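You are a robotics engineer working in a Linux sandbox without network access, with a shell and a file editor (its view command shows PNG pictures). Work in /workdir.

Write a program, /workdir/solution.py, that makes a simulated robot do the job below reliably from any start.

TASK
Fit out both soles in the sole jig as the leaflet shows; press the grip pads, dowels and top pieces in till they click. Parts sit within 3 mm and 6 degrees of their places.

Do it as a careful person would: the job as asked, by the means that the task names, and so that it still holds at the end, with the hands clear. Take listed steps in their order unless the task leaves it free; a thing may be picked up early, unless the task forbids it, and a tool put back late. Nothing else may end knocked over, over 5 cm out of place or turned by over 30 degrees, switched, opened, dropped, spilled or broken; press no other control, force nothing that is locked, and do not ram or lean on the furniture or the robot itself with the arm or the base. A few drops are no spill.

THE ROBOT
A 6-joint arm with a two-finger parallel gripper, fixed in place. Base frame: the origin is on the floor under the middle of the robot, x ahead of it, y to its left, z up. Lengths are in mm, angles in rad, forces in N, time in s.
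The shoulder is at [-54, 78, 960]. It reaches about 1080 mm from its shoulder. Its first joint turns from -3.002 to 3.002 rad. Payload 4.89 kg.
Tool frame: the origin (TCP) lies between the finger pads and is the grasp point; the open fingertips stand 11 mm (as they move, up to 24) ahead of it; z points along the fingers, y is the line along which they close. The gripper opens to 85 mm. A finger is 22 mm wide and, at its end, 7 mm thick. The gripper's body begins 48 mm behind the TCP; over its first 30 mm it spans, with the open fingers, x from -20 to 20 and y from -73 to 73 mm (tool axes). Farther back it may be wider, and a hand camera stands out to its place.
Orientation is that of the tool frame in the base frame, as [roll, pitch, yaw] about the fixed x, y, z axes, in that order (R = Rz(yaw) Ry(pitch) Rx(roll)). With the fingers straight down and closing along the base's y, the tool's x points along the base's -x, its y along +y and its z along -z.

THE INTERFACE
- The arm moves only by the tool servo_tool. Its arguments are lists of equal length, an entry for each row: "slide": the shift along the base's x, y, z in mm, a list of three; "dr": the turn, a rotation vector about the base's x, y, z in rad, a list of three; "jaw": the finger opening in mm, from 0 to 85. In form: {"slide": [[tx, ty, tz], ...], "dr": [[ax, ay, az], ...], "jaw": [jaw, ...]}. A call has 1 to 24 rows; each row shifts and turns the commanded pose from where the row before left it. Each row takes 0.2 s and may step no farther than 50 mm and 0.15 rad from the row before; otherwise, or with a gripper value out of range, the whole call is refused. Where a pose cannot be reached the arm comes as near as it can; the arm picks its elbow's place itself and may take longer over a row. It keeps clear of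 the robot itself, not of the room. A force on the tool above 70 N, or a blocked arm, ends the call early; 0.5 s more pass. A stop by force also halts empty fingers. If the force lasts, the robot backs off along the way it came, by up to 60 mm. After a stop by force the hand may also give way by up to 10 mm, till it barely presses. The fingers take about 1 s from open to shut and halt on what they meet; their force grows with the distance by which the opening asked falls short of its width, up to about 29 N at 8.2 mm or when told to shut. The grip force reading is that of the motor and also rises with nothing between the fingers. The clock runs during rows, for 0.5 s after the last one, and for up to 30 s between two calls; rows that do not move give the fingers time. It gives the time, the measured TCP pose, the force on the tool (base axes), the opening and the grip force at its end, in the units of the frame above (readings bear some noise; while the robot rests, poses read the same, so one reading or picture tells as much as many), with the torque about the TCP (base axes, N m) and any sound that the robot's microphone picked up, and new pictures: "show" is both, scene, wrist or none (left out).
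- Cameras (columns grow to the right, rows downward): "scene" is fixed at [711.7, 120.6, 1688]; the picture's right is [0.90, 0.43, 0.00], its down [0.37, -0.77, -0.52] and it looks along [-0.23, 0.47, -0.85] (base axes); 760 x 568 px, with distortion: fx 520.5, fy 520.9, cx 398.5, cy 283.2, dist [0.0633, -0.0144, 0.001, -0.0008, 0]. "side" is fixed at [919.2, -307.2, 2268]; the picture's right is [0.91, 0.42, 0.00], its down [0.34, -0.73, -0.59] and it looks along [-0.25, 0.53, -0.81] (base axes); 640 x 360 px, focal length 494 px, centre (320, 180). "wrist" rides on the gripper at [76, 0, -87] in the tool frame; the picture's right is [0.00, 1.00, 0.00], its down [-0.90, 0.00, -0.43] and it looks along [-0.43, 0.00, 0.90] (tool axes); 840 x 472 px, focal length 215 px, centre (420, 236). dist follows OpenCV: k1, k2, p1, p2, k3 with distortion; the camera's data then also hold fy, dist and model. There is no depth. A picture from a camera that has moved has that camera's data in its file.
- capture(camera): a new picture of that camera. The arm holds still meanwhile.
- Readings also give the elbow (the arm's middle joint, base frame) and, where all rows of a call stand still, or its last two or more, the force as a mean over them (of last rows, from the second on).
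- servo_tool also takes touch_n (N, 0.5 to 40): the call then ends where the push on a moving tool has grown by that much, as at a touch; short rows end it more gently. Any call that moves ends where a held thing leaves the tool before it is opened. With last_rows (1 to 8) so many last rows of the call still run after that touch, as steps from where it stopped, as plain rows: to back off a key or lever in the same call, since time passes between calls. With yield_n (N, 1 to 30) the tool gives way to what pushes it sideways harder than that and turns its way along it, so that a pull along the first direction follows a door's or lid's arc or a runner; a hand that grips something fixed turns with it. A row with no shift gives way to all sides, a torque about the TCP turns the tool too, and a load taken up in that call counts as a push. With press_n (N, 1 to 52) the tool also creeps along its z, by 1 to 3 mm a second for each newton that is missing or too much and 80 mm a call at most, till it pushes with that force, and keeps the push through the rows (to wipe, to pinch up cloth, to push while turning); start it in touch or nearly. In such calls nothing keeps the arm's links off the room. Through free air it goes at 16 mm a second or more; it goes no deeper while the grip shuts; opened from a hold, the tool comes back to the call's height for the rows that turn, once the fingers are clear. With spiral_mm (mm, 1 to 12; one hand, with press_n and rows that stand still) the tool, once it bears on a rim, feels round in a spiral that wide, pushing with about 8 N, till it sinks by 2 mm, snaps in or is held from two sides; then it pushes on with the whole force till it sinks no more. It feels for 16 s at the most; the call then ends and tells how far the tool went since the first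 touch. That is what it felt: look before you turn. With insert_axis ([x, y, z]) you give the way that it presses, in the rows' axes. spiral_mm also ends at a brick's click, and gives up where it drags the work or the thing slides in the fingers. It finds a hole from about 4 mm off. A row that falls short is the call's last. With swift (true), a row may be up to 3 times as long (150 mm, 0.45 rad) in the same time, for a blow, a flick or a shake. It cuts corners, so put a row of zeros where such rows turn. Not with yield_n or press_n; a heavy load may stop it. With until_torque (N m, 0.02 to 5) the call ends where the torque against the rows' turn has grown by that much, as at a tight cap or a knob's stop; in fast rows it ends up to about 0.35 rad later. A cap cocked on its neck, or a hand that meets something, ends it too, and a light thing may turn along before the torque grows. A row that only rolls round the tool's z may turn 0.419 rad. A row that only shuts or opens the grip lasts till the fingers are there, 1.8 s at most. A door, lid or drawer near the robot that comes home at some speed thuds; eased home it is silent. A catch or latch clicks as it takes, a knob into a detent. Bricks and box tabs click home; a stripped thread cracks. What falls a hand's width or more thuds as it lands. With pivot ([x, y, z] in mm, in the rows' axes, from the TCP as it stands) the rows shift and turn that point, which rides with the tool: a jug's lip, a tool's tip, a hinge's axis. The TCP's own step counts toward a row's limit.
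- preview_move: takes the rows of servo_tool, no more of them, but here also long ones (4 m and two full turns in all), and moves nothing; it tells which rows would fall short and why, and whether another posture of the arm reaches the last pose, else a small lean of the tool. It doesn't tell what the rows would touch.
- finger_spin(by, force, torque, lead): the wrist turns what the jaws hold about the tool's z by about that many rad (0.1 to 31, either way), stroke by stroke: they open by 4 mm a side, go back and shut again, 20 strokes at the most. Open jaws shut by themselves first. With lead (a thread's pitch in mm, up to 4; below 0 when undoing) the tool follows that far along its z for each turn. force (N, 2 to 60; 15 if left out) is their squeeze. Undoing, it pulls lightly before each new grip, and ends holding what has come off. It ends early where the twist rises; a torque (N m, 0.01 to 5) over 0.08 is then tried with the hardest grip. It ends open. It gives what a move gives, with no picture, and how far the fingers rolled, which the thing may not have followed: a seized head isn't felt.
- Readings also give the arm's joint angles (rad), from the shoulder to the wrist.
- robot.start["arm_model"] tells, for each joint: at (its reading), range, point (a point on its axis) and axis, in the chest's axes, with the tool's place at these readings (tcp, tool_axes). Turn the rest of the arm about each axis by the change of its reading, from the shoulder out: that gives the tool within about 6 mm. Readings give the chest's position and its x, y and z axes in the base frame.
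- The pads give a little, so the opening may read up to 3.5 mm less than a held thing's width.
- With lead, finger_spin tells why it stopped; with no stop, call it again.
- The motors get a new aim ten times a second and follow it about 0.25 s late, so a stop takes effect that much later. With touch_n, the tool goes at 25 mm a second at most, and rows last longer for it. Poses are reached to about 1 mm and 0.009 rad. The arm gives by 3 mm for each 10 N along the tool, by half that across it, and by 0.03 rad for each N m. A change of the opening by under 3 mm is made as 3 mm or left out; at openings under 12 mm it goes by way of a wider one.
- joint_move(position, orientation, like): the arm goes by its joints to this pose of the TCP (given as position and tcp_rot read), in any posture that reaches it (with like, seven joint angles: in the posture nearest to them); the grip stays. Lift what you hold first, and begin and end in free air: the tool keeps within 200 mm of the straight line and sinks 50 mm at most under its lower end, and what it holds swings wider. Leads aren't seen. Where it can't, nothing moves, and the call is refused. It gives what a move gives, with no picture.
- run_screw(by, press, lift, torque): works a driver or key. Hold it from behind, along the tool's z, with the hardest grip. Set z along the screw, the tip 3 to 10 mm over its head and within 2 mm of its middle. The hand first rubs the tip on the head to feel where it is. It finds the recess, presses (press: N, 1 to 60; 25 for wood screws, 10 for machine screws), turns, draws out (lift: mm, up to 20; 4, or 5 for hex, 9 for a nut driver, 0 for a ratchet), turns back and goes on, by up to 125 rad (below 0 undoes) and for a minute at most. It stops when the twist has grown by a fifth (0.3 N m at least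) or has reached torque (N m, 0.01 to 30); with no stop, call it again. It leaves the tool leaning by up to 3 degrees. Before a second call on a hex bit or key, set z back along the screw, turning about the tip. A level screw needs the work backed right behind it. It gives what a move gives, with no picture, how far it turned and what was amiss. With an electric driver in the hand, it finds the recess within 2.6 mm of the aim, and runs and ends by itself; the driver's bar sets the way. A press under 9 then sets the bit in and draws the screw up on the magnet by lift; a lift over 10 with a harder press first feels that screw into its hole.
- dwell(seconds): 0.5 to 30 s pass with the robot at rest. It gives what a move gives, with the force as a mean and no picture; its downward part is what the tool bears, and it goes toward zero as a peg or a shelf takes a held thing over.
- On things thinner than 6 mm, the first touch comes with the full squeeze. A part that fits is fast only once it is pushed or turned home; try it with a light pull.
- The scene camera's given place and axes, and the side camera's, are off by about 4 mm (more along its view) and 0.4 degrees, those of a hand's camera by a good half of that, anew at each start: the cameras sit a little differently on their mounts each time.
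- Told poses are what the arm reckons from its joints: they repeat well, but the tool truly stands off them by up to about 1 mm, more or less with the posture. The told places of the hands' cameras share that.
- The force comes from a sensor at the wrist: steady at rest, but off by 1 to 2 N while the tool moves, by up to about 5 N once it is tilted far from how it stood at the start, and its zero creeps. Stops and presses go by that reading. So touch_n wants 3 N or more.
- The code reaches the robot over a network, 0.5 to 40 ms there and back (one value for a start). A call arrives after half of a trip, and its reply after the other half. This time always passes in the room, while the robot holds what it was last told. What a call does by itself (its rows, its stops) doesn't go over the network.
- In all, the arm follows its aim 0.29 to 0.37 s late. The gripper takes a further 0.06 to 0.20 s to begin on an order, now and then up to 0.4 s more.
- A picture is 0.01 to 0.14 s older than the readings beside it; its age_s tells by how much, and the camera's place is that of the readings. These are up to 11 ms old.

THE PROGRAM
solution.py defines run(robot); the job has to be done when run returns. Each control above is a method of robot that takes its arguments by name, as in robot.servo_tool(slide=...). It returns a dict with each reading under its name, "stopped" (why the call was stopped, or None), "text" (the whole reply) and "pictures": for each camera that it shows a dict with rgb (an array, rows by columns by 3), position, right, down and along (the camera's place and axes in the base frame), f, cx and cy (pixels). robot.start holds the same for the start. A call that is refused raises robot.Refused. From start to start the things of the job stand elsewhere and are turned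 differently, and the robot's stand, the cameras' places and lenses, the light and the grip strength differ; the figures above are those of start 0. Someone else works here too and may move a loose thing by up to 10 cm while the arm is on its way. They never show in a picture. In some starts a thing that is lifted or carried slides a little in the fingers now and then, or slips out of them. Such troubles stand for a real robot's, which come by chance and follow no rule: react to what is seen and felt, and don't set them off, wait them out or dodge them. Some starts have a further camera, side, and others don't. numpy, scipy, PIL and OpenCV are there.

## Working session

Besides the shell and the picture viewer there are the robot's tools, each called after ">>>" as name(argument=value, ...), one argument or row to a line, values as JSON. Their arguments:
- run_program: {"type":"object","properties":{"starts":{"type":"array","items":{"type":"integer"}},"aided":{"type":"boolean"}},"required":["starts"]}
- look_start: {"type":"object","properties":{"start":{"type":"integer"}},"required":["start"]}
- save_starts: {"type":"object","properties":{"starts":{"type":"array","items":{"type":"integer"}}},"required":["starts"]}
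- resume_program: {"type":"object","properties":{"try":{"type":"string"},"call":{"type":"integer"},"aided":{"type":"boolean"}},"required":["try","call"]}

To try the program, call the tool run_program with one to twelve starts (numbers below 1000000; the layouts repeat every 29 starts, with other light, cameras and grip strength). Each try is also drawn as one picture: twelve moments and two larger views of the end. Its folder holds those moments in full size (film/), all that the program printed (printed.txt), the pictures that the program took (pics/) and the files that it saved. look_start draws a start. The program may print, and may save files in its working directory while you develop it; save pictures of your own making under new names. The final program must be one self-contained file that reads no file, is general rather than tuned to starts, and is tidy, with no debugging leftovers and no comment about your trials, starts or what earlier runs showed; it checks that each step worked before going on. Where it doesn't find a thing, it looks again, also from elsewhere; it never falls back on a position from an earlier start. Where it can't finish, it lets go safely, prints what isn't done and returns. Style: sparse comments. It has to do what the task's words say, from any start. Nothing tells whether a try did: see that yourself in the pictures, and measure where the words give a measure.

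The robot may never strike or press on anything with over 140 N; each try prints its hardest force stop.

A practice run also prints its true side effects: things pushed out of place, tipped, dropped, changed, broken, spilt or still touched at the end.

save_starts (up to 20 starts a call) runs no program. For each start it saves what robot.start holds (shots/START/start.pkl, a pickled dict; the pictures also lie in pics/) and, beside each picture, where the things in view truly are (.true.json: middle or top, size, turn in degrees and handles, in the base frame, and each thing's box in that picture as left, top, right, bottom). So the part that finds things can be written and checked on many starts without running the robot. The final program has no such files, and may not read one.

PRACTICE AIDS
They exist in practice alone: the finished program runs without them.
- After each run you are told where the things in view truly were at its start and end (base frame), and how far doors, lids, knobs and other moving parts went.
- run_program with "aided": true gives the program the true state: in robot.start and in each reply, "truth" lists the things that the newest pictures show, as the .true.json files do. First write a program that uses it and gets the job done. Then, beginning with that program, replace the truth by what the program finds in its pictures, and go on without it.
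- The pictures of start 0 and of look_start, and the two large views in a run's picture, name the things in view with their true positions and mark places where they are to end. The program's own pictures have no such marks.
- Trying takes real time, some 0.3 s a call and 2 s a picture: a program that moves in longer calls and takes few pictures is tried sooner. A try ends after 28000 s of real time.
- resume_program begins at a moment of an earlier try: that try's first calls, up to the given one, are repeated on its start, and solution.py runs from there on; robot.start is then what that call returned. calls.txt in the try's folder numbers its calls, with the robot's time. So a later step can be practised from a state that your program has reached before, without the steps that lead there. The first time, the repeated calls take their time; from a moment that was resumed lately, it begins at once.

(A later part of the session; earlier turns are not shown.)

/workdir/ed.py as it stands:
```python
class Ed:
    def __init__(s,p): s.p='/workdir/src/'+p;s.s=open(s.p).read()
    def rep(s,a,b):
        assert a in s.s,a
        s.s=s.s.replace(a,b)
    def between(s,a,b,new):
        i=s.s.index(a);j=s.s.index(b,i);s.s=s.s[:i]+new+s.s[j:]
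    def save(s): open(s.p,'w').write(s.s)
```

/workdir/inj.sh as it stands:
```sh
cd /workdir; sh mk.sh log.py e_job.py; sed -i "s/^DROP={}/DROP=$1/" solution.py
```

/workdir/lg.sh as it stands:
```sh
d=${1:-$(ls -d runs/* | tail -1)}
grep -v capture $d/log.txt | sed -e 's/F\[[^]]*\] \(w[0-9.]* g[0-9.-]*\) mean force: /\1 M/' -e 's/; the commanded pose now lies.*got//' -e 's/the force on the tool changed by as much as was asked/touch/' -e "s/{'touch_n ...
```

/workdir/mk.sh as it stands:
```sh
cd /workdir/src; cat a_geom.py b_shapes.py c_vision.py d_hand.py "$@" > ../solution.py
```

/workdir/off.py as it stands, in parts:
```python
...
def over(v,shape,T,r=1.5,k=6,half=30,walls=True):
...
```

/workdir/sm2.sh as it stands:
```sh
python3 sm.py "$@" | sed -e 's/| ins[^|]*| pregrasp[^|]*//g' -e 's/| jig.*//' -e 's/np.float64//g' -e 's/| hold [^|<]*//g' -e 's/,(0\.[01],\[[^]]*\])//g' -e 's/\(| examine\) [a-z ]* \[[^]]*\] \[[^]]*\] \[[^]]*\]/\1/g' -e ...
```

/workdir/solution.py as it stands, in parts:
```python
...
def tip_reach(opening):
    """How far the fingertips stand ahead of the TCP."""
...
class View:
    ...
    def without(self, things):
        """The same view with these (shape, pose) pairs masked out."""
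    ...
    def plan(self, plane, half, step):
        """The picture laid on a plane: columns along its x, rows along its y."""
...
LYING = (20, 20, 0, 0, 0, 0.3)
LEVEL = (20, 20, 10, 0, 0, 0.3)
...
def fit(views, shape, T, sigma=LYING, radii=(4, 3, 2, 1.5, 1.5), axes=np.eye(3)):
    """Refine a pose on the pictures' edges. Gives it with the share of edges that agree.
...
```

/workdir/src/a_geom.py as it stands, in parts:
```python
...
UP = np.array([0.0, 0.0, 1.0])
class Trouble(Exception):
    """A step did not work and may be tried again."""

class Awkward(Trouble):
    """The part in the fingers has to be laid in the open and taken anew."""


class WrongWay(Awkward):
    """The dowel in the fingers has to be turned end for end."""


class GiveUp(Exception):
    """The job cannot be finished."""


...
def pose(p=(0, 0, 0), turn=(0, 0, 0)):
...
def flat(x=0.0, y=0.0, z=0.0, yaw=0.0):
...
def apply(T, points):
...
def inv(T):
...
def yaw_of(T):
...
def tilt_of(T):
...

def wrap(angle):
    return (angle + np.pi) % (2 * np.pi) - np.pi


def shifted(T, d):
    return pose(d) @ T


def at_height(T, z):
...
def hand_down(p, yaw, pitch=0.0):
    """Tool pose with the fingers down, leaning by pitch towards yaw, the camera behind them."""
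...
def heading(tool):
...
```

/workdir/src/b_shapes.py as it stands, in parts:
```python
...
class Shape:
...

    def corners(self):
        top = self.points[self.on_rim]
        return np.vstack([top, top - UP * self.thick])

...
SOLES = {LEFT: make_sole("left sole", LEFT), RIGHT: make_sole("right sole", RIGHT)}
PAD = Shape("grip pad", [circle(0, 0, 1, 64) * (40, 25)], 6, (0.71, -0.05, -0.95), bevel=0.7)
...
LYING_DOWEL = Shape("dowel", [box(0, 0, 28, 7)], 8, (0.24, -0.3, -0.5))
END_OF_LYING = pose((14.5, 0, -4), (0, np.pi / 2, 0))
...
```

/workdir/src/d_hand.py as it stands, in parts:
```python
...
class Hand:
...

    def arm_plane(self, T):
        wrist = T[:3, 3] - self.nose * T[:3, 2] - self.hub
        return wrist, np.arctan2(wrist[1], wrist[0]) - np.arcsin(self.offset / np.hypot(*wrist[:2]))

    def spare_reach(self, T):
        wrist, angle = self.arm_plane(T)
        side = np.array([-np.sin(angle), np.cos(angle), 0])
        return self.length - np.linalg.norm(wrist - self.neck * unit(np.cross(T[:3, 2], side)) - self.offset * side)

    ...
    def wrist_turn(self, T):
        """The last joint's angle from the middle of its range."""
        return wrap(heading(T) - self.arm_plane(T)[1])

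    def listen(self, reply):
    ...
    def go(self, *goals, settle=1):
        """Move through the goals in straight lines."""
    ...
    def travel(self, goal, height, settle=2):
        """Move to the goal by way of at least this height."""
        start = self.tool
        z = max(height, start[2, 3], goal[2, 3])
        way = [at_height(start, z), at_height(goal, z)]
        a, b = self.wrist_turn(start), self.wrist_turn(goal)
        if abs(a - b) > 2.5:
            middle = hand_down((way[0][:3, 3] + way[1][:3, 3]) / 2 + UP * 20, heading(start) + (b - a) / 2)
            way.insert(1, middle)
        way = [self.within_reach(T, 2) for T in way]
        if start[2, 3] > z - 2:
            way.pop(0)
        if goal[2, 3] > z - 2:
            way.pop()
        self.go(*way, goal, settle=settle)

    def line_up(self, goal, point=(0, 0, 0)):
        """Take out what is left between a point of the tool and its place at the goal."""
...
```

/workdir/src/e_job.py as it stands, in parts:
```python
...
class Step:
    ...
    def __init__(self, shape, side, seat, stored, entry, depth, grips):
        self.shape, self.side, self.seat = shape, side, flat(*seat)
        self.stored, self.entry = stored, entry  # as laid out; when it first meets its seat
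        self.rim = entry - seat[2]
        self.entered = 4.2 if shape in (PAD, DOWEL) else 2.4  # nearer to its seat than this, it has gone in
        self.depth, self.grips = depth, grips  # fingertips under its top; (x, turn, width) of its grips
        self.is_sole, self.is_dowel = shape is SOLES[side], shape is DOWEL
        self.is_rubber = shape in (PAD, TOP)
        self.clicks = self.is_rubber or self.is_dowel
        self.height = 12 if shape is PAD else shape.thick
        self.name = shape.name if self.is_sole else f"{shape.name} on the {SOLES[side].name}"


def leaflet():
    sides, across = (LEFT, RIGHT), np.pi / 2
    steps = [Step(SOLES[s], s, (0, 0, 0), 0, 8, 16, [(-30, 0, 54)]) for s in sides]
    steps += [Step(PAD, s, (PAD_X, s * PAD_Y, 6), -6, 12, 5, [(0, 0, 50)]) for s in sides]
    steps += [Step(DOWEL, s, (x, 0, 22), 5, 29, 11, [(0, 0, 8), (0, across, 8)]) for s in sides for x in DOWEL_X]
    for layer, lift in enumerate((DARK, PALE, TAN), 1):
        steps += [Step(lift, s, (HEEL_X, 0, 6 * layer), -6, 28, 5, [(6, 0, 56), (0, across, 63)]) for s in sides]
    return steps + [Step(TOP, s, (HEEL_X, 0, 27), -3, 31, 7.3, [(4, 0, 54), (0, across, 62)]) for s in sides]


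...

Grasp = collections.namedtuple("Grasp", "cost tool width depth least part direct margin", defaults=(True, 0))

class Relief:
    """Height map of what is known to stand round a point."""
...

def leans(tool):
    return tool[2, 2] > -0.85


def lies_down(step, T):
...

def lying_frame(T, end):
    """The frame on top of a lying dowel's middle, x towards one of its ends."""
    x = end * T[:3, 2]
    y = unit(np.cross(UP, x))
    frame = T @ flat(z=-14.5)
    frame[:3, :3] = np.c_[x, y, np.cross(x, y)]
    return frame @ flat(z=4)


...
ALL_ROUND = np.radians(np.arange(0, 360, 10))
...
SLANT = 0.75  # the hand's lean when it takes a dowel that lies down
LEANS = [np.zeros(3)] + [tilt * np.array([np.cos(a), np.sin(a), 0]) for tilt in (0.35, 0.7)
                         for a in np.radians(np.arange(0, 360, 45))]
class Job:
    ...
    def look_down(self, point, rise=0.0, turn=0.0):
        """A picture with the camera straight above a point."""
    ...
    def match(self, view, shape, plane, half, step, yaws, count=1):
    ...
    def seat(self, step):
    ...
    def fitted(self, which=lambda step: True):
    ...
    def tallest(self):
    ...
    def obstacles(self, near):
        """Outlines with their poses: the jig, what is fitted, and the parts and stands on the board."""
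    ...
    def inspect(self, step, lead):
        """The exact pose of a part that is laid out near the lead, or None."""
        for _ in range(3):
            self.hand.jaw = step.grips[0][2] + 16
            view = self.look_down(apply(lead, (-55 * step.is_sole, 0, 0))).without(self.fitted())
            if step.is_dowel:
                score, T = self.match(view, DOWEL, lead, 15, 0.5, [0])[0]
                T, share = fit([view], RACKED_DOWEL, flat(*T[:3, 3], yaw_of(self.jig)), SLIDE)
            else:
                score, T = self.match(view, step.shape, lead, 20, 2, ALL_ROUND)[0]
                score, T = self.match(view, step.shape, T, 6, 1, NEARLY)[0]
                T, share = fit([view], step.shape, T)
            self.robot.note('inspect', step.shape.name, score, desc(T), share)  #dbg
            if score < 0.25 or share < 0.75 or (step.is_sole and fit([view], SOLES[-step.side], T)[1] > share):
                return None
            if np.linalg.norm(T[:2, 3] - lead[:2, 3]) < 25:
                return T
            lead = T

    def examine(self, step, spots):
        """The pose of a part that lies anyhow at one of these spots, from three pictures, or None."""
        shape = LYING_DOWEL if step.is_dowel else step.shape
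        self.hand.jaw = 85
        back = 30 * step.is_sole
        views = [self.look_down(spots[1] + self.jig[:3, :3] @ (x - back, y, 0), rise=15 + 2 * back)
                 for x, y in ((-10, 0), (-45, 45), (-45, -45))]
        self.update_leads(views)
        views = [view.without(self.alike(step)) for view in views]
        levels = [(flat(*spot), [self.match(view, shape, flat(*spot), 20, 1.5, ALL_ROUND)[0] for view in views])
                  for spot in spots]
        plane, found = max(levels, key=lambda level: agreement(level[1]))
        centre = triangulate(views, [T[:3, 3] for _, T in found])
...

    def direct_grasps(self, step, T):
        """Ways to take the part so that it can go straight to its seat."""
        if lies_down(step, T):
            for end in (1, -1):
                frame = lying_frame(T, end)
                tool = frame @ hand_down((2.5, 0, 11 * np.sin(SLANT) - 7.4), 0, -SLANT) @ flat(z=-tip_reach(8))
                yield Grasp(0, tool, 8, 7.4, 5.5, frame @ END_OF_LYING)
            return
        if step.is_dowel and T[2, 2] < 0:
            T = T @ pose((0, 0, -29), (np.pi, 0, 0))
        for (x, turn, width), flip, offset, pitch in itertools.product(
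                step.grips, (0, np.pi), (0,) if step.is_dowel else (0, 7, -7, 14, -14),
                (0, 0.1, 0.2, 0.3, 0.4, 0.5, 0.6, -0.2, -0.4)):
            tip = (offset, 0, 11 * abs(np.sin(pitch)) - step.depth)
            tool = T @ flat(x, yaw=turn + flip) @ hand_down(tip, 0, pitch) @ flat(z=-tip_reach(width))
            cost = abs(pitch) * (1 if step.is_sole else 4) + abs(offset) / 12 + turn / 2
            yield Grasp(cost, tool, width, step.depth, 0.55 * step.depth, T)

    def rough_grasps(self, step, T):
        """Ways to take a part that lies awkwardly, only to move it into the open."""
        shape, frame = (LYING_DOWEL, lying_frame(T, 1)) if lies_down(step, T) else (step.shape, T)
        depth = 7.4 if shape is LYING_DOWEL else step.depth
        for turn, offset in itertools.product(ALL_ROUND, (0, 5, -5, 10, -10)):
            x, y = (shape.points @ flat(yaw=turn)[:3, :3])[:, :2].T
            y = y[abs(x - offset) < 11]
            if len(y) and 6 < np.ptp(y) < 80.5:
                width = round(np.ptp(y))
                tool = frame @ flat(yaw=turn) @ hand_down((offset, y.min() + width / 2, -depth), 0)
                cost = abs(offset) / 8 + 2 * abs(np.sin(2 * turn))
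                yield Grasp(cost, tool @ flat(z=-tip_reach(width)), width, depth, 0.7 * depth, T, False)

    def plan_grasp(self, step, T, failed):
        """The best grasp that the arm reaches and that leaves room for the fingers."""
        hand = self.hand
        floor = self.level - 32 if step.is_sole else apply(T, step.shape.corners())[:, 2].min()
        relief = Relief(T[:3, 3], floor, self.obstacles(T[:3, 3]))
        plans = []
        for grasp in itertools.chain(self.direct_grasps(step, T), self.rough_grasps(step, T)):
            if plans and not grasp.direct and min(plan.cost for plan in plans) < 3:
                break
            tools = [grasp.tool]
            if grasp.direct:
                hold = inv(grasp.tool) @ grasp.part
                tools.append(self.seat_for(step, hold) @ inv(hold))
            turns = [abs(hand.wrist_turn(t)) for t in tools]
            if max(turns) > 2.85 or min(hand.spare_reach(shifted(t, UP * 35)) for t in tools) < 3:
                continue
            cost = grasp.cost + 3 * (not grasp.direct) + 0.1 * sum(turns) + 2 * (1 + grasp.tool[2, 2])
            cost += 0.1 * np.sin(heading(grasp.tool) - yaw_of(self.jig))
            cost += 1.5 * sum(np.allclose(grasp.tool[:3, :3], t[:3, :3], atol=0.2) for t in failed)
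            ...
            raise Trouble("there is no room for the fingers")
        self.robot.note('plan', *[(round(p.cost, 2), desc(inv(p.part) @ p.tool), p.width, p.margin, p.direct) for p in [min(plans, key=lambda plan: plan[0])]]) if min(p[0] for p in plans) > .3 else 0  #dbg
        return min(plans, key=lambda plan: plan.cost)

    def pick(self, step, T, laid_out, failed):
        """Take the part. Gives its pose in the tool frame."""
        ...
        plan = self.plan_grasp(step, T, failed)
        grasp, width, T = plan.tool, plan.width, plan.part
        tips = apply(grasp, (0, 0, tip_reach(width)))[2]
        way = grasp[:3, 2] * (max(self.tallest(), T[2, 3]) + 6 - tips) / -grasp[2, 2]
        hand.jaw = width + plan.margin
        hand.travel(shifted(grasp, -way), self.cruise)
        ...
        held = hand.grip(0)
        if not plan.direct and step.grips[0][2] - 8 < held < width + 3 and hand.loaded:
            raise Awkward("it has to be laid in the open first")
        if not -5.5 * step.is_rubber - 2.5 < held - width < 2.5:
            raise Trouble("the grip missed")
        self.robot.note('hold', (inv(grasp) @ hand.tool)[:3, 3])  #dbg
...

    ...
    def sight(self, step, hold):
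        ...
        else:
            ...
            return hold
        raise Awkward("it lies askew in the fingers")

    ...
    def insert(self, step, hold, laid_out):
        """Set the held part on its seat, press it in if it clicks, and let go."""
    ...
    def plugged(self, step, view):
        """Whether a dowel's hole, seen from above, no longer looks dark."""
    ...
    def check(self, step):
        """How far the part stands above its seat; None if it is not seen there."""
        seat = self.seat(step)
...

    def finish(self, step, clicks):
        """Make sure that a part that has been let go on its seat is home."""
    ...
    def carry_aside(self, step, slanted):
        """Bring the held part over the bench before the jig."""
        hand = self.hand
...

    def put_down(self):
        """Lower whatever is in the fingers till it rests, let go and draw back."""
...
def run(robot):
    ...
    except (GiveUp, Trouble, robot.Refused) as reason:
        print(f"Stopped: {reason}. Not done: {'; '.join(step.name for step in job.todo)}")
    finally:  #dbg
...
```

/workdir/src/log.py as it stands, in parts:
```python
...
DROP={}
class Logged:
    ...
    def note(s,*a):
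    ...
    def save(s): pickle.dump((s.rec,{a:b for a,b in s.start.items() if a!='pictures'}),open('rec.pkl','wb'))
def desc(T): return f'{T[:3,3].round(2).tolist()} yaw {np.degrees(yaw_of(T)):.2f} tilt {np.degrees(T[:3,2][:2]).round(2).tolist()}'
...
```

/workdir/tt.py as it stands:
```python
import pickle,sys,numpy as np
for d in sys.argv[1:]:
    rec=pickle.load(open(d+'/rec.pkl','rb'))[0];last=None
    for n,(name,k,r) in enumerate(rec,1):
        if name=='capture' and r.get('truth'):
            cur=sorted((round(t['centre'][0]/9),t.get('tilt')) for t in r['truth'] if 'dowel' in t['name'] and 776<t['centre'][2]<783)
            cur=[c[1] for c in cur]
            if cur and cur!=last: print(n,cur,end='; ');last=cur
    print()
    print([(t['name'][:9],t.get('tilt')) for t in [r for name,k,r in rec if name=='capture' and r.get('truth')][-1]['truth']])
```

```bash
cd /workdir; cp -r src src_v2; python3 - <<'E'
from ed import Ed
e=Ed('d_hand.py')
e.rep('''        return wrist, np.arctan2(wrist[1], wrist[0]) - np.arcsin(self.offset / np.hypot(*wrist[:2]))
''','''        angle = np.arctan2(wrist[1], wrist[0]) - np.arcsin(self.offset / np.hypot(*wrist[:2]))
        return wrist, np.array([-np.sin(angle), np.cos(angle), 0])
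''')
e.rep('''    def arm_plane(self, T):
''','''    def arm_plane(self, T):
        """The wrist's place, and the normal of the plane that the arm bends in."""
''')
e.rep('''        wrist, angle = self.arm_plane(T)
        side = np.array([-np.sin(angle), np.cos(angle), 0])
''','''        wrist, side = self.arm_plane(T)
''')
e.rep('''        return wrap(heading(T) - self.arm_plane(T)[1])
''','''        x, y, _ = self.arm_plane(T)[1] @ T[:3, :3]
        return float(np.arctan2(-x, y))
''')
e.save()
e=Ed('a_geom.py')
e.between('def wrap(','def shifted','')
e.between('class Awkward','class GiveUp','''class Awkward(Trouble):
    """The part in the fingers has to be laid in the open, with the hand so turned and leant, and taken anew."""

    def __init__(self, reason, turn=0.0, pitch=0.0):
        super().__init__(reason)
        self.turn, self.pitch = turn, pitch


''')
e.save()
e=Ed('b_shapes.py')
e.rep('''    def corners(self):''','''    def turned_over(self, T):
        return T @ pose((0, 0, -self.thick), (np.pi, 0, 0))

    def breadth(self, turn, x):
        """Middle and width of what fingers close on, at x along a line so turned from the part's own."""
        along, across = (self.points @ flat(yaw=turn)[:3, :3])[:, :2].T
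        across = across[abs(along - x) < 11]
        return (across.min() + across.max()) / 2, round(np.ptp(across))

    def corners(self):''')
e.save()
e=Ed('e_job.py')
e.rep('(x, turn, width) of its grips','(x, turn) of its grips')
e.rep('''        self.is_sole, self.is_dowel =''','''        self.width = shape.breadth(0, grips[0][0])[1]
        self.is_sole, self.is_dowel =''')
e.rep('[(-30, 0, 54)]','[(-30, 0)]');e.rep('[(0, 0, 50)]','[(0, 0)]');e.rep('[(0, 0, 8), (0, across, 8)]','[(0, 0), (0, across)]')
e.rep('[(6, 0, 56), (0, across, 63)]','[(6, 0), (0, across)]');e.rep('[(4, 0, 54), (0, across, 62)]','[(4, 0), (0, across)]')
e.rep('step.grips[0][2] + 16','step.width + 16')
e.rep('''"cost tool width depth least part direct margin", defaults=(True, 0))''','''"purpose cost tool width depth least part margin", defaults=(0,))
TO_FIT, TO_FLIP, TO_MOVE = "fit", "flip", "move"''')
e.rep('''def lying_frame(''','''def face_down(step, T):
    return not step.is_dowel and T[2, 2] < 0


def lying_frame(''')
e.rep('''LEANS = [''','''FLIP_FROM, FLIP_TO = -1.13, 0.8  # its leans when it takes a part that lies face down, and sets it down
FLIP_TURN = 2.1  # its heading in the jig's frame, where there is room for the first of these
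LEANS = [''')
e.rep('''            return None
        return T

    def fit_dowel''','''            return None
        return step.shape.turned_over(T) if self.shows_underside(step, views, T) else T

    def shows_underside(self, step, views, T):
        """Whether a pad's pegs or a top piece's sockets show as dark spots."""
        if not step.is_rubber:
            return False
        darkness = []
        for view, x in itertools.product(views, (22, -22) if step.shape is PAD else (13, -13)):
            rgb, seen = view.plan(T @ flat(x), 9, 0.5)
            if seen.all():
                grey = cv2.GaussianBlur(rgb.sum(axis=2), (0, 0), 1.5)
                darkness.append(grey[8:-8, 8:-8].min() / np.median(grey))
        self.robot.note('underside', np.round(darkness, 2))  #dbg
        return bool(darkness) and np.median(darkness) < 0.84

    def fit_dowel''')
e.between('''    def direct_grasps''','''    def plan_grasp''','''    def direct_grasps(self, step, T):
        """Ways to take the part so that it can go straight to its seat."""
        if lies_down(step, T):
            for end in (1, -1):
                frame = lying_frame(T, end)
                tool = frame @ hand_down((2.5, 0, 11 * np.sin(SLANT) - 7.4), 0, -SLANT) @ flat(z=-tip_reach(8))
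                yield Grasp(TO_FIT, 0, tool, 8, 7.4, 5.5, frame @ END_OF_LYING)
            return
        for (x, turn), flip, offset, pitch in itertools.product(
                step.grips, (0, np.pi), (0,) if step.is_dowel else (0, 7, -7, 14, -14),
                (0, 0.1, 0.2, 0.3, 0.4, 0.5, 0.6, -0.2, -0.4)):
            cost = abs(pitch) * (1 if step.is_sole else 4) + abs(offset) / 12 + turn / 2
            tool, width = grip_pose(step.shape, T, turn + flip, x * np.cos(flip) + offset, step.depth, pitch)
            yield Grasp(TO_FIT, cost, tool, width, step.depth, min(0.55 * step.depth, 4.5), T)

    def flip_grasps(self, step, T):
        """Ways to take a part from low down at its side, so that the hand can tip it over."""
        for (x, turn), flip in itertools.product(step.grips, (0, np.pi)):
            tool, width = grip_pose(step.shape, T, turn + flip, x * np.cos(flip) - 7, step.depth, FLIP_FROM)
            yield Grasp(TO_FLIP, turn / 2, tool, width, step.depth, 0.8 * step.depth, T)

    def rough_grasps(self, step, T):
        """Ways to take a part that lies awkwardly, only to move it into the open."""
        shape, frame = (LYING_DOWEL, lying_frame(T, 1)) if lies_down(step, T) else (step.shape, T)
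        depth = 7.4 if shape is LYING_DOWEL else step.depth
        for turn, offset in itertools.product(ALL_ROUND, (0, 5, -5, 10, -10)):
            tool, width = grip_pose(shape, frame, turn, offset, depth, 0)
            if 6 < width < 81:
                cost = 3 + abs(offset) / 8 + 2 * abs(np.sin(2 * turn))
                yield Grasp(TO_MOVE, cost, tool, width, depth, min(0.7 * depth, 5), T)

''')
e.rep('''def leans(tool):''','''def grip_pose(shape, T, turn, x, depth, pitch):
    """The tool's pose and opening with the fingertips so deep beside a part."""
    middle, width = shape.breadth(turn, x)
    tips = T @ flat(yaw=turn) @ hand_down((x, middle, 11 * abs(np.sin(pitch)) - depth), 0, pitch)
    return tips @ flat(z=-tip_reach(min(width, 85))), width


def leans(tool):''')
e.rep('''        plans = []
        for grasp in itertools.chain(self.direct_grasps(step, T), self.rough_grasps(step, T)):
            if plans and not grasp.direct and min(plan.cost for plan in plans) < 3:
                break
            tools = [grasp.tool]
            if grasp.direct:
''','''        first_choice = self.flip_grasps if face_down(step, T) else self.direct_grasps
        if T[2, 2] < 0 and not lies_down(step, T):
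            T = step.shape.turned_over(T)
        relief = Relief(T[:3, 3], floor, self.obstacles(T[:3, 3]))
        plans = []
        for grasp in itertools.chain(first_choice(step, T), self.rough_grasps(step, T)):
            if grasp.purpose == TO_MOVE and any(plan.cost < 3 or plan.purpose == TO_FLIP for plan in plans):
                break
            tools = [grasp.tool]
            if grasp.purpose == TO_FIT:
''')
e.rep('''.min()
        relief = Relief(T[:3, 3], floor, self.obstacles(T[:3, 3]))
''','''.min()
''')
e.rep('cost = grasp.cost + 3 * (not grasp.direct) + 0.1','cost = grasp.cost + 0.1')
e.rep('p.margin, p.direct)','p.margin, p.purpose)')
e.rep("key=lambda plan: plan[0])]]) if min(p[0] for p in plans)","key=lambda plan: plan.cost)]]) if min(p.cost for p in plans)")
e.rep('''        grasp, width, T = plan.tool, plan.width, plan.part
''','''        grasp, width, upside_down, T = plan.tool, plan.width, face_down(step, T), plan.part
''')
e.between('''        if not plan.direct and step.grips''','''        self.robot.note('hold\'''','''        least = step.width - 2.5 if plan.purpose == TO_MOVE else width
        if not (least - 2.5 - 5.5 * step.is_rubber < held < width + 2.5 and hand.loaded):
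            raise Trouble("the grip missed")
        if plan.purpose == TO_FLIP:
            raise Awkward("it lies face down", np.pi / 2, FLIP_TO)
        if plan.purpose == TO_MOVE:
            turn = FLIP_TURN if upside_down else -np.pi / 2 * (step.is_dowel and held > 18)
            raise Awkward("it has to be laid in the open first", turn)
''')
e.rep('''        if share > (0.65 if step.is_dowel else 0.45):
            return inv(hand.tool) @ T
        if step.is_dowel:
            return hold
        raise Awkward("it lies askew in the fingers")
''','''        if step.is_dowel:
            return inv(hand.tool) @ T if share > 0.65 else hold
        if share < 0.45 or tilt_of(inv(expected) @ T) > 0.25:
            raise Awkward("it lies askew in the fingers")
        return inv(hand.tool) @ T
''')
e.rep('raise WrongWay("it does not click this way round")','raise Awkward("it does not click this way round", -step.side * np.pi / 2, -SLANT)')
e.between('''    def carry_aside''','''    def put_down''','''    def carry_aside(self, turn, pitch):
        """Bring the held part over the bench before the jig."""
        y = 35 * (pitch == FLIP_TO)  # a part that is tipped over falls towards the hand
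        self.hand.travel(self.jig @ hand_down((-184, y, 65), turn, pitch), self.tallest() + 65)

''')
e.rep('''                    if isinstance(trouble, Awkward):
                        self.carry_aside(step, isinstance(trouble, WrongWay))
''','''                    if isinstance(trouble, Awkward) and not step.is_sole:
                        self.carry_aside(trouble.turn, trouble.pitch)
''')
e.rep('''                if isinstance(trouble, WrongWay):
''','''                if isinstance(trouble, Awkward) and trouble.pitch == -SLANT:  # next, the dowel's other end
''')
e.between('''    def check(self''','''    def finish(''','''    def track_sole(self, side, view):
        """Follow a sole that may have crept in its nest."""
        bare = view.without(self.fitted(lambda s: not s.is_sole))
        sole, share = fit([bare], SOLES[side], self.soles[side], LYING, (3, 2, 1.5))
        self.robot.note('sole', desc(inv(self.soles[side]) @ sole), share)  #dbg
        if share > 0.7:
            self.soles[side] = sole
        return share > 0.7

    def check(self, step):
        """How far the part stands above its seat; None if it is not seen there."""
        view = self.look_down(apply(self.seat(step), (-55 * step.is_sole, 0, 0)))
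        if step.clicks:
            self.track_sole(step.side, view.without([(step.shape, self.seat(step))]))
        if step.is_dowel:
            return 0.0 if self.plugged(step, view) else None
        T, share = fit([view], step.shape, self.seat(step), LEVEL)
        off = inv(self.seat(step)) @ T
        score = self.match(view, step.shape, T, 2, 1, [0])[0][0]
        self.robot.note('check', score, desc(off), share)  #dbg
        if share < 0.55 or score < 0.3 or self.shows_underside(step, [view], T):
            return None
        if np.hypot(*off[:2, 3]) > 2.2 or abs(yaw_of(off)) > 0.08 or off[2, 3] < -3.5:
            return None
        if step.is_sole:
            self.soles[step.side] = at_height(T, self.level)
        return off[2, 3]

''')
e.rep('''    def work(self):''','''    def square_up(self, step):
        """See that a finished sole still sits true in its nest, and shift it back if not."""
        hand, nest = self.hand, self.nest(step.side)
        for _ in range(4):
            seen = self.track_sole(step.side, self.look_down(apply(nest, (-40, 0, 0))))
            off = inv(nest) @ self.soles[step.side]
            self.robot.note('final', desc(off))  #dbg
            if seen and np.hypot(*off[:2, 3]) < 1.8 and abs(yaw_of(off)) < 0.02:
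                return
            if seen:
                with contextlib.suppress(Trouble):
                    goal = shifted(nest, UP) @ inv(self.pick(step, self.soles[step.side], False, []))
                    hand.go(shifted(hand.tool, UP), goal)
                    hand.line_up(goal)
                self.put_down()
        raise GiveUp(f"the {step.name} does not sit true in the jig")

    def work(self):''')
e.rep('''            self.done.append(self.todo.pop(0))
''','''            self.done.append(self.todo.pop(0))
        for step in self.done[:2]:
            self.square_up(step)
''')
e.rep('''print(f"Stopped: {reason}. Not done: {'; '.join(step.name for step in job.todo)}")''','''print(f"Stopped: {reason}. Not done: {'; '.join(step.name for step in job.todo) or 'the last check'}")''')
e.save()
e=Ed('log.py')
e.rep('''        if DROP.get('stop','?') in nm''','''        s.invert=any(k in job.todo[0].name for k in DROP.get('flip',[]))
        if not hasattr(s,'loc'):
            s.loc=job.locate
            def loc(step,lost):
                T,l=s.loc(step,lost)
                return (step.shape.turned_over(T),False) if s.invert else (T,l)
            job.locate=loc
        if DROP.get('stop','?') in nm''')
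e.rep('''        if a[0]==DROP.get('at','hold')''','''        if a[0]=='TROUBLE' and 'face down' in a[1]: s.invert=False
        if a[0]==DROP.get('at','hold')''')
e.save()
E
grep -n 'wrap(\|WrongWay\|\.direct\b' src/[a-e]*.py; sh inj.sh "{'flip':['pad on the left','dark lift on the left','pale lift on the right','top piece']}"; python3 -c "
import solution as s
print([(x.name[:8],x.width,[x.shape.breadth(t,g) for g,t in x.grips]) for x in s.leaflet()[::2]])"
```

```text
[('left sol', 53, [(np.float64(0.04111610588527981), 53)]), ('grip pad', 50, [(np.float64(0.0), 50)]), ('dowel on', 8, [(np.float64(2.220446049250313e-16), 8), (np.float64(0.039154786963876864), 8)]), ('dowel on', 8, [(np.float64(2.220446049250313e-16), 8), (np.float64(0.039154786963876864), 8)]), ('dark lif', 57, [(np.float64(-0.022767955573609555), 57), (np.float64(-0.02001692017381629), 64)]), ('pale lif', 56, [(np.float64(-0.00940383603564321), 56), (np.float64(-0.03252123617210856), 63)]), ('tan lift', 55, [(np.float64(0.0037264428491443624), 55), (np.float64(-0.0032988977628729543), 62)]), ('top piec', 54, [(np.float64(0.016605971978881584), 54), (np.float64(-0.026213210209565574), 62)])]
```

>>> run_program(
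  starts=[22],
  aided=true,
)

```text
start 22: the program ran to its end; ended at 418 s after 309 calls; force stops 0; side effects: none; picture: runs/024_start22/film.png
truly, at the start (base frame, mm): left sole middle [135.0, 810.0, 767.0], turned 41.0 degrees; dark heel lift middle [535.0, 373.0, 763.0], turned 41.0 degrees; pale heel lift middle [412.0, 390.0, 763.0], turned 41.0 degrees; tan heel lift middle [597.0, 427.0, 763.0], turned 41.0 degrees; right sole middle [58.0, 899.0, 767.0], turned 41.0 degrees; dark heel lift middle [537.0, 497.0, 763.0], turned 41.0 degrees; pale heel lift middle [595.0, 304.0, 763.0], turned 41.0 degrees; tan heel lift middle [472.0, 320.0, 763.0], turned 41.0 degrees; heel dowel middle [630.0, 359.0, 763.0], turned -49.0 degrees; heel dowel middle [659.0, 384.0, 763.0], turned -49.0 degrees; rubber top piece middle [532.0, 250.0, 764.0], turned 41.0 degrees; grip pad middle [621.0, 527.0, 760.0], turned -49.0 degrees; heel dowel middle [655.0, 330.0, 763.0], turned -49.0 degrees; heel dowel middle [683.0, 355.0, 763.0], turned -49.0 degrees; rubber top piece middle [475.0, 443.0, 764.0], turned 41.0 degrees; grip pad middle [700.0, 436.0, 760.0], turned -49.0 degrees
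truly, at the end (base frame, mm): left sole middle [325.0, 709.0, 767.0], turned 45.0 degrees; dark heel lift middle [354.0, 553.0, 775.0], turned 45.0 degrees; pale heel lift middle [354.0, 552.0, 781.0], turned 45.0 degrees; tan heel lift middle [353.0, 552.0, 787.0], turned 45.0 degrees; right sole middle [419.0, 615.0, 767.0], turned 45.0 degrees; dark heel lift middle [262.0, 645.0, 775.0], turned 44.0 degrees; pale heel lift middle [261.0, 645.0, 781.0], turned 44.0 degrees; tan heel lift middle [262.0, 644.0, 787.0], turned 44.0 degrees; heel dowel middle [271.0, 654.0, 779.0], turned -52.0 degrees; heel dowel middle [252.0, 636.0, 779.0], turned -53.0 degrees; rubber top piece middle [262.0, 645.0, 795.0], turned 45.0 degrees; grip pad middle [364.0, 748.0, 772.0], turned 45.0 degrees; heel dowel middle [344.0, 544.0, 779.0], turned -52.0 degrees; heel dowel middle [363.0, 562.0, 779.0], turned -51.0 degrees; rubber top piece middle [353.0, 552.0, 795.0], turned 45.0 degrees; grip pad middle [459.0, 654.0, 772.0], turned 45.0 degrees
```

```bash
cd /workdir; grep -e underside -e final runs/024_start22/log.txt; sed -i "s/if not hasattr(s,'loc')/if 'loc' not in s.__dict__/" src/log.py; sh inj.sh "{'flip':['pad on the left','dark lift on the left','pale lift on the right','top piece']}"
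```

```text
   # underside [0.97 0.96]
   # underside [0.91 0.96]
   # underside [0.9  0.95]
   # underside [0.93 0.93]
   # final [-0.73, -0.11, 0.0] yaw -0.58 tilt [0.0, 0.0]
   # final [-0.59, 0.35, 0.0] yaw -0.40 tilt [0.0, 0.0]
```

>>> run_program(
  starts=[22],
  aided=true,
)

```text
start 22: the program ran to its end; ended at 768 s after 512 calls; force stops 0; side effects: none; picture: runs/025_start22/film.png
truly, at the start (base frame, mm): left sole middle [135.0, 810.0, 767.0], turned 41.0 degrees; dark heel lift middle [535.0, 373.0, 763.0], turned 41.0 degrees; pale heel lift middle [412.0, 390.0, 763.0], turned 41.0 degrees; tan heel lift middle [597.0, 427.0, 763.0], turned 41.0 degrees; right sole middle [58.0, 899.0, 767.0], turned 41.0 degrees; dark heel lift middle [537.0, 497.0, 763.0], turned 41.0 degrees; pale heel lift middle [595.0, 304.0, 763.0], turned 41.0 degrees; tan heel lift middle [472.0, 320.0, 763.0], turned 41.0 degrees; heel dowel middle [630.0, 359.0, 763.0], turned -49.0 degrees; heel dowel middle [659.0, 384.0, 763.0], turned -49.0 degrees; rubber top piece middle [532.0, 250.0, 764.0], turned 41.0 degrees; grip pad middle [621.0, 527.0, 760.0], turned -49.0 degrees; heel dowel middle [655.0, 330.0, 763.0], turned -49.0 degrees; heel dowel middle [683.0, 355.0, 763.0], turned -49.0 degrees; rubber top piece middle [475.0, 443.0, 764.0], turned 41.0 degrees; grip pad middle [700.0, 436.0, 760.0], turned -49.0 degrees
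truly, at the end (base frame, mm): left sole middle [325.0, 709.0, 767.0], turned 45.0 degrees; dark heel lift middle [354.0, 553.0, 775.0], turned 45.0 degrees; pale heel lift middle [262.0, 643.0, 781.0], turned 45.0 degrees; tan heel lift middle [354.0, 552.0, 787.0], turned 45.0 degrees; right sole middle [419.0, 615.0, 767.0], turned 45.0 degrees; dark heel lift middle [262.0, 644.0, 775.0], turned 45.0 degrees; pale heel lift middle [354.0, 552.0, 781.0], turned 45.0 degrees; tan heel lift middle [262.0, 644.0, 787.0], turned 45.0 degrees; heel dowel middle [271.0, 653.0, 779.0], turned -51.0 degrees; heel dowel middle [363.0, 562.0, 779.0], turned -53.0 degrees; rubber top piece middle [262.0, 644.0, 795.0], turned 45.0 degrees; grip pad middle [364.0, 748.0, 772.0], turned -135.0 degrees; heel dowel middle [344.0, 544.0, 779.0], turned -53.0 degrees; heel dowel middle [253.0, 635.0, 779.0], turned -51.0 degrees; rubber top piece middle [354.0, 553.0, 795.0], turned 45.0 degrees; grip pad middle [459.0, 654.0, 772.0], turned 44.0 degrees
grip pad on the left sole: it lies face down; trying again
dark lift on the left sole: it lies face down; trying again
pale lift on the right sole: the arm fell short; trying again
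pale lift on the right sole: it lies face down; trying again
top piece on the left sole: it lies face down; trying again
top piece on the left sole: it has to be laid in the open first; trying again
top piece on the left sole: it lies face down; trying again
top piece on the right sole: the arm fell short; trying again
top piece on the right sole: it lies face down; trying again
top piece on the right sole: it lies askew in the fingers; trying again
```

```bash
cd /workdir; sh sm2.sh runs/025_start22 | grep '!!' | sed -e 's/| hunt [^|]*//g' -e 's/| check 0 [^|]*//g' -e 's/| ins [^|]*//g' | cut -c1-1500; python3 tt.py runs/025_start22 | tail -1;  sh lg.sh runs/025_start22 | grep -B5 'fell short' | cut -c1-250
```

```text
grip pad left: | plan ((1.1),'[-11.5,0,13.7] y0 t[51.8,0]',50,16,'flip') | !! it lies face down | examine y76.7 t[13.2,-30.1] 1 in jig [-107.3 -97.7 11.6] TRUE [-106,-94,5] t34 | underside [0.9 0.9 0.9 0.9 0.9 0.93] | plan ((0.5),'[0,0,15.4] y180',50,16,'fit') | held [-0.2,-0.5,0] y-1.4 0.98 | loose [-0.1,-0.8,-0.3] y-2.5 t[-0.3,-2.5] 0.98 | err [0,0.2,9.3] | err [0.2,0.4,1.5] <heard: snap > | err [0.6,0.4,-0.2] | check 0.9 [-0.1,0.2,-0.3] y1 0.99 | underside [1 0.93]
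dark lift left: | plan ((1.9),'[0,-8.7,12.3] y90 t[0,51.8]',64,16,'flip') | !! it lies face down | examine y-94.8 t[-1,0.7] 0.9 in jig [-187.3 -77.9 -16.8] TRUE [-187,-78,-20] t0 | held [-0.1,0.4,0] y-0.2 0.93 | loose [0.1,0.5,-0.2] y-0.5 t[-0.1,1] 0.93 | err [-0.4,0.1,24.8] | err [0.2,0.1,-0.1] | check 0.9 [0.4,0.6,-0.2] y-0.1 0.87
pale lift right: | plan ((1.1),'[16.6,0,13.2] y180 t[-51.8,0]',55,16,'flip') | !! the arm fell short | examine y40.8 t[-1.4,-0.5] 0.9 in jig [ -96.9 -411 3.9] TRUE [-96,-411,0] t0 | plan ((1.9),'[0,-8.9,12.4] y90 t[0,51.8]',63,16,'flip') | !! it lies face down | examine y-12.5 t[0.4,0.3] 1 in jig [-211.4 -109.5 -16.1] TRUE [-212,-109,-20] t0 | held [0,0.3,0] y-0.3 0.9 | loose [-0.1,0.3,0.1] y-0.4 t[-0.7,-0.7] 0.97 | err [0.1,-0.4,18.3] | err [0.4,-0.5,-0.1] | check 0.9 [0.2,-0.6,0] y0.5 0.94
top piece left: | plan ((1.2),'[14.8,0,11] y180 t[-51.8,0]',54,16,'flip') | !! it lies face down | examine y-44.9 t[0,0.3] 1 in jig [-183.5 31.4 -13.9] TRUE [-184,32,-19] t180 | underside [0.3 0.5 0.3 0.2 0.4 0.42] | plan ((3),'[0,0,10.6] y-90',62,16,'move') | !! it has to be laid in the open first | examine y74.6 t[-1.3,-3] 0.9 in jig [-185.1 -0.5 -14.8] TRUE [-185,0,-18] t180 | underside [0.5 0.4 0.1 0.2 0.4 0.46] | plan ((2.6),'[0,9.1,10.3] y-90 t[0,-51.8]',62,7,'flip') | !! it lies face down | examine y44.1 t[-1.3,-0.8] 1 in jig [-184.1 32.4 -14.5 ] TRUE [-185,32,-18] t0 | underside [0.9 0.9 0.9 0.9 0.9 0.92] | plan ((0.9),'[0.1,0,14.2] y180 t[11.4,0]',54,16,'fit') | held [0.9,0.3,0.2] y0.5 t[0,0.1] 0.85 | loose [0.8,0.4,0.3] y1.5 t[0.9,-0.8] 0.89 | err [0.2,-0.1,7] | err [0.7,-0.2,0.2] <heard: snap > | err [1.4,-0.2,-1.2] | check 0.9 [0.2,0.1,-0.7] y0.1 0.99 | underside [0.9 0.92]
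top piece right: | plan ((1.1),'[14.8,0,11] y180 t[-51.8,0]',54,16,'flip') | !! the arm fell short | examine y41.4 t[-0.4,-0.4] 1 in jig [ -84.3 -230.7 6.3] TRUE [-84,-231,1] t0 | underside [1 0.9 0.9 0.9 0.9 0.94] | plan ((1.9),'[0,-9.1,10.3] y90 t[0,51.8]',62,16,'flip') | !! it lies face down | examine y0.7 t[-0.5,-0.4] 1 in jig [-190.3 -66.2 -14.6] TRUE [-190,-67,-18] t0 | underside [0.9 1 0.9 0.9 0.9 0.95] | held [1.1,-0.8,0] y-0.7 0.79 | loose [-5.2,-0.6,-3.6] y3.4 t[-48.5,-0.2] 0.9 | !! it lies askew in the fingers | examine y44.5 t[-0.9,-0.7] 1 in jig [-187.2 0.1 -14.5] TRUE [-187,0,-18] t0 | underside [1 0.9 0.9 0.9 0.9 0.93] | held [0.9,0.2,0] y-0.2 0.78 | loose [0,0.1,2.3] y0.3 t[2.3,-0.6] 0.86 | err [0,0.5,7.6] | err [0.1,0.6,2.1] <heard: snap > | err [0.4,0,0] | check 0.9 [0.1,0.1,-0.6] y-0.2 0.99 | underside [0.9 0.91] | final [-0.8,-0.2,0] y-0.3 | final [-0.7,0.3,0] y-0.3
[('left sole', 0), ('dark heel', 0), ('pale heel', 0), ('tan heel ', 0), ('right sol', 0), ('dark heel', 0), ('pale heel', 0), ('tan heel ', 0), ('heel dowe', 0), ('heel dowe', 0), ('rubber to', 0), ('grip pad', 0), ('heel dowe', 1), ('heel dowe', 0), ('rubber to', 0), ('grip pad', 0)]
   # ===== pale lift on the right sole
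276 t397.3 13r [333.2, -339.7, -0.4] j72.0  -> [652.9, 358.5, 851.3] w70.7 g0.2 M[0.37, -0.36, 0.42]
   # inspect pale lift 0.92 [594.51, 304.0, 766.99] yaw 40.65 tilt [0.0, 0.0] 0.99
   # plan (np.float64(1.15), '[16.59, -0.01, 13.25] yaw 180.00 tilt [-51.82, -0.0]', 55, 16, 'flip')
278 t400.0 13r [0.9, -3.6, -42.0] j71.0  -> [618.4, 334.0, 847.6] F[0.2, 1.1, -2.7] w70.7 g0.0 out of reach, approached as far as the arm can: row 10 (row 10: joint 3 at its end (1 is at the shoulder); short by 26.0 mm and 0.0 rad)
   # TROUBLE the arm fell short
--
   # ===== top piece on the right sole
433 t651.9 9r [213.2, -204.1, -0.3] j70.0  -> [533.5, 495.0, 851.4] w70.1 g0.0 M[0.16, -0.41, -0.12]
   # inspect top piece 0.87 [476.02, 439.96, 769.99] yaw 41.29 tilt [0.0, 0.0] 0.99
   # plan (np.float64(1.14), '[14.78, 0.02, 11.04] yaw 180.00 tilt [-51.82, -0.0]', 54, 16, 'flip')
435 t654.5 13r [6.7, 1.4, -37.0] j70.0  -> [510.2, 466.1, 848.4] F[0.2, 1.0, -3.4] w70.1 g0.1 out of reach, approached as far as the arm can: row 10 (row 10: joint 3 at its end (1 is at the shoulder); short by 25.0 mm and 0.0 rad)
   # TROUBLE the arm fell short
```

```bash
cd /workdir; sh lg.sh runs/025_start22 | grep -B1 -A4 'face down' | cut -c1-190
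```

```text
65 t94.9 2r [0.0, 0.0, 0.0] j0.0  -> [628.3, 518.5, 781.1] w45.9 g34.9 M[1.16, -1.99, -0.86]
   # TROUBLE it lies face down
66 t98.5 24r [-393.0, 37.2, 61.9] j0.0  -> [398.5, 539.8, 843.2] F[1.4, -1.6, -0.7] w45.9 g34.6 out of reach, approached as far as the arm can: row 15 (row 15: joint 6 at its end (1 is at th
67 t99.3 4r [-17.9, 1.7, -15.0] j0.0  -> [399.0, 538.8, 843.2] F[1.2, -1.7, -0.9] w45.9 g35.0 out of reach, approached as far as the arm can: row 1 (row 1: joint 6 at its end (1 is at the sh
68 t102.1 24r [0.0, 0.0, -80.2] j0.0 T4} -> [398.4, 538.6, 812.9] F[0.9, -2.2, 0.0] w45.6 g34.4 stopped in row 11: touch
69 t103.3 2r [0.0, 0.0, 0.0] j53.6  -> [398.4, 538.7, 812.9] w53.6 g0.1 M[0.96, -1.87, -0.38]
--
210 t294.5 2r [0.0, 0.0, 0.0] j0.0  -> [541.5, 489.5, 779.3] w63.9 g37.1 M[1.29, -2.13, -1.0]
   # TROUBLE it lies face down
211 t298.1 24r [-309.9, 64.9, 80.7] j0.0  -> [362.9, 527.0, 859.7] F[0.9, -1.8, -1.0] w63.9 g37.0 out of reach, approached as far as the arm can: row 15 (row 15: joint 6 at its end (1 is at 
212 t298.9 4r [-14.1, 3.0, -32.0] j0.0  -> [363.1, 527.0, 859.6] F[1.0, -1.8, -0.9] w63.9 g37.4 out of reach, approached as far as the arm can: row 1 (row 1: joint 6 at its end (1 is at the 
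213 t302.1 24r [0.0, 0.0, -80.0] j0.0 T4} -> [363.4, 526.3, 822.6] F[1.0, -2.2, 0.2] w63.9 g37.4 stopped in row 14: touch
214 t303.4 2r [0.0, 0.0, 0.0] j71.9  -> [362.2, 526.7, 822.7] w72.8 g0.0 M[1.02, -2.08, -0.42]
--
295 t426.2 2r [0.0, 0.0, 0.0] j0.0  -> [599.5, 296.6, 779.4] w63.2 g37.6 M[1.28, -1.98, -0.97]
   # TROUBLE it lies face down
296 t430.3 24r [-365.4, 249.4, 80.6] j0.0  -> [365.8, 455.8, 859.9] F[1.2, -1.8, -1.0] w63.2 g37.1 out of reach, approached as far as the arm can: row 17 (row 17: joint 6 at its end (1 is at
297 t431.1 4r [-16.6, 11.3, -32.0] j0.0  -> [364.7, 455.2, 860.2] F[1.1, -1.8, -0.9] w63.2 g37.1 out of reach, approached as far as the arm can: row 1 (row 1: joint 6 at its end (1 is at the
298 t436.1 24r [0.0, 0.0, -80.4] j0.0 T4} -> [364.9, 455.5, 789.8] F[1.1, -1.9, 0.1] w63.2 g37.0 stopped in row 23: touch
299 t437.5 2r [0.0, 0.0, 0.0] j71.2  -> [364.8, 456.2, 791.0] w71.3 g0.1 M[-0.02, 0.13, 2.72]
--
365 t532.1 2r [0.0, 0.0, 0.0] j0.0  -> [546.4, 256.9, 782.1] w49.3 g34.1 M[0.27, 1.26, -2.61]
   # TROUBLE it lies face down
366 t537.1 22r [-328.9, 300.5, 45.9] j0.0  -> [218.1, 557.7, 828.2] w49.3 g34.6 M[0.92, -1.18, -1.49]
367 t540.9 23r [0.0, 0.0, -75.2] j0.0 T4} -> [218.2, 557.6, 779.3] F[0.7, -1.9, -0.5] w49.3 g34.8 stopped in row 17: touch
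368 t542.1 2r [0.0, 0.0, 0.0] j57.3  -> [218.1, 557.6, 779.3] w58.0 g0.0 M[0.8, -1.71, -1.03]
369 t542.9 1r [12.7, -12.7, 17.4] j57.3  -> [231.0, 544.9, 796.7] F[0.5, -1.5, -1.4] w58.0 g0.1 
--
403 t603.0 2r [0.0, 0.0, 0.0] j0.0  -> [232.3, 533.1, 760.1] w56.7 g34.8 M[-2.82, 1.21, 8.52]
   # TROUBLE it lies face down
404 t607.8 21r [-14.8, 24.3, 67.9] j0.0  -> [217.9, 557.1, 826.1] w56.7 g33.3 M[1.12, -1.21, -1.52]
405 t612.1 22r [0.0, 0.0, -73.1] j0.0 T4} -> [217.8, 557.3, 771.0] F[0.7, -1.3, -0.7] w56.7 g34.9 stopped in row 19: touch
406 t613.3 2r [0.0, 0.0, 0.0] j64.7  -> [217.7, 557.3, 770.9] w64.8 g0.1 M[0.75, -1.48, -1.33]
407 t614.1 1r [12.6, -12.8, 17.4] j64.7  -> [230.1, 544.5, 788.5] F[0.7, -1.5, -1.3] w64.8 g0.0 
--
451 t678.7 2r [0.0, 0.0, 0.0] j0.0  -> [481.3, 433.1, 781.2] w56.4 g35.7 M[0.86, -2.27, 0.63]
   # TROUBLE it lies face down
452 t682.5 24r [-252.4, 118.9, 83.8] j0.0  -> [332.3, 502.4, 863.9] F[0.9, -1.5, -1.4] w56.4 g35.4 out of reach, approached as far as the arm can: row 16 (row 16: joint 6 at its end (1 is at
453 t683.3 4r [-11.5, 5.4, -37.0] j0.0  -> [332.4, 501.5, 863.7] F[1.0, -1.6, -1.4] w56.4 g35.6 out of reach, approached as far as the arm can: row 1 (row 1: joint 6 at its end (1 is at the 
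454 t688.3 24r [0.0, 0.0, -80.5] j0.0 T4} -> [332.1, 500.9, 795.3] F[0.6, -1.9, 0.3] w56.4 g35.4 stopped in row 22: touch
455 t689.5 2r [0.0, 0.0, 0.0] j64.4  -> [332.3, 501.8, 795.4] w64.8 g0.1 M[0.91, -1.68, -0.79]
```

```bash
cd /workdir; python3 - <<'E'
from ed import Ed
e=Ed('d_hand.py')
e.rep('''        if abs(a - b) > 2.5:
            middle = hand_down((way[0][:3, 3] + way[1][:3, 3]) / 2 + UP * 20, heading(start) + (b - a) / 2)
            way.insert(1, middle)
''','''        if abs(a - b) > 2:  # keep the last joint off its stops
            middle = (way[0][:3, 3] + way[1][:3, 3]) / 2 + UP * 20
            way.insert(1, hand_down(middle, (a + b) / 2 - self.wrist_turn(hand_down(middle, 0))))
''')
e.save()
e=Ed('e_job.py')
e.rep('''        way = grasp[:3, 2] * (max(self.tallest(), T[2, 3]) + 6 - tips) / -grasp[2, 2]
''','''        way = UP - grasp[:3, 1] * grasp[2, 1]
        way *= (tips - max(self.tallest(), T[2, 3]) - 6 - 11 * abs(grasp[2, 0])) / way[2]
''')
e.save()
E
sh inj.sh "{'flip':['pad on the','dark lift on the left','pale lift on the right'],'stop':'tan'}"
```

```text
(no output)
```

>>> run_program(
  starts=[23],
  aided=true,
)

```text
start 23: the program ran to its end; ended at 294 s after 192 calls; force stops 0; side effects: none; picture: runs/026_start23/film.png
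truly, at the start (base frame, mm): left sole middle [198.0, 888.0, 767.0], turned 31.0 degrees; dark heel lift middle [617.0, 497.0, 763.0], turned 42.0 degrees; pale heel lift middle [494.0, 510.0, 763.0], turned 42.0 degrees; tan heel lift middle [677.0, 552.0, 763.0], turned 42.0 degrees; right sole middle [138.0, 989.0, 767.0], turned 31.0 degrees; dark heel lift middle [615.0, 620.0, 763.0], turned 42.0 degrees; pale heel lift middle [679.0, 429.0, 763.0], turned 42.0 degrees; tan heel lift middle [556.0, 442.0, 763.0], turned 42.0 degrees; heel dowel middle [712.0, 486.0, 763.0], turned -48.0 degrees; heel dowel middle [740.0, 512.0, 763.0], turned -48.0 degrees; rubber top piece middle [618.0, 374.0, 764.0], turned 42.0 degrees; grip pad middle [698.0, 654.0, 760.0], turned -48.0 degrees; heel dowel middle [738.0, 458.0, 763.0], turned -48.0 degrees; heel dowel middle [766.0, 483.0, 763.0], turned -48.0 degrees; rubber top piece middle [554.0, 565.0, 764.0], turned 42.0 degrees; grip pad middle [780.0, 565.0, 760.0], turned -48.0 degrees
truly, at the end (base frame, mm): left sole middle [397.0, 780.0, 767.0], turned 46.0 degrees; dark heel lift middle [617.0, 497.0, 763.0], turned 42.0 degrees; pale heel lift middle [494.0, 510.0, 763.0], turned 42.0 degrees; tan heel lift middle [677.0, 552.0, 763.0], turned 42.0 degrees; right sole middle [491.0, 687.0, 767.0], turned 45.0 degrees; dark heel lift middle [615.0, 620.0, 763.0], turned 42.0 degrees; pale heel lift middle [679.0, 429.0, 763.0], turned 42.0 degrees; tan heel lift middle [556.0, 442.0, 763.0], turned 42.0 degrees; heel dowel middle [712.0, 486.0, 763.0], turned -48.0 degrees; heel dowel middle [740.0, 512.0, 763.0], turned -48.0 degrees; rubber top piece middle [618.0, 374.0, 764.0], turned 42.0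 degrees; grip pad middle [699.0, 654.0, 760.0], turned -48.0 degrees; heel dowel middle [738.0, 458.0, 763.0], turned -48.0 degrees; heel dowel middle [766.0, 483.0, 763.0], turned -48.0 degrees; rubber top piece middle [554.0, 565.0, 764.0], turned 42.0 degrees; grip pad middle [313.0, 603.0, 746.0], turned 166.0 degrees
right sole: it lies askew in the fingers; trying again
grip pad on the left sole: it has to be laid in the open first; trying again
grip pad on the left sole: it has to be laid in the open first; trying again
grip pad on the left sole: the arm fell short; trying again
grip pad on the left sole: the arm fell short; trying again
grip pad on the left sole: the arm fell short; trying again
grip pad on the left sole: the arm fell short; trying again
grip pad on the left sole: the arm fell short; trying again
grip pad on the left sole: the arm fell short; trying again
grip pad on the left sole: the arm fell short; trying again
grip pad on the left sole: the arm fell short; trying again
Stopped: it would not go in. Not done: grip pad on the left sole; grip pad on the right sole; dowel on the left sole; dowel on the left sole; dowel on the right sole; dowel on the right sole; dark lift on the left sole; dark lift on the right sole; pale lift on the left sole; pale lift on the right sole; tan lift on the left sole; tan lift on the right sole; top piece on the left sole; top piece on the right sole
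```

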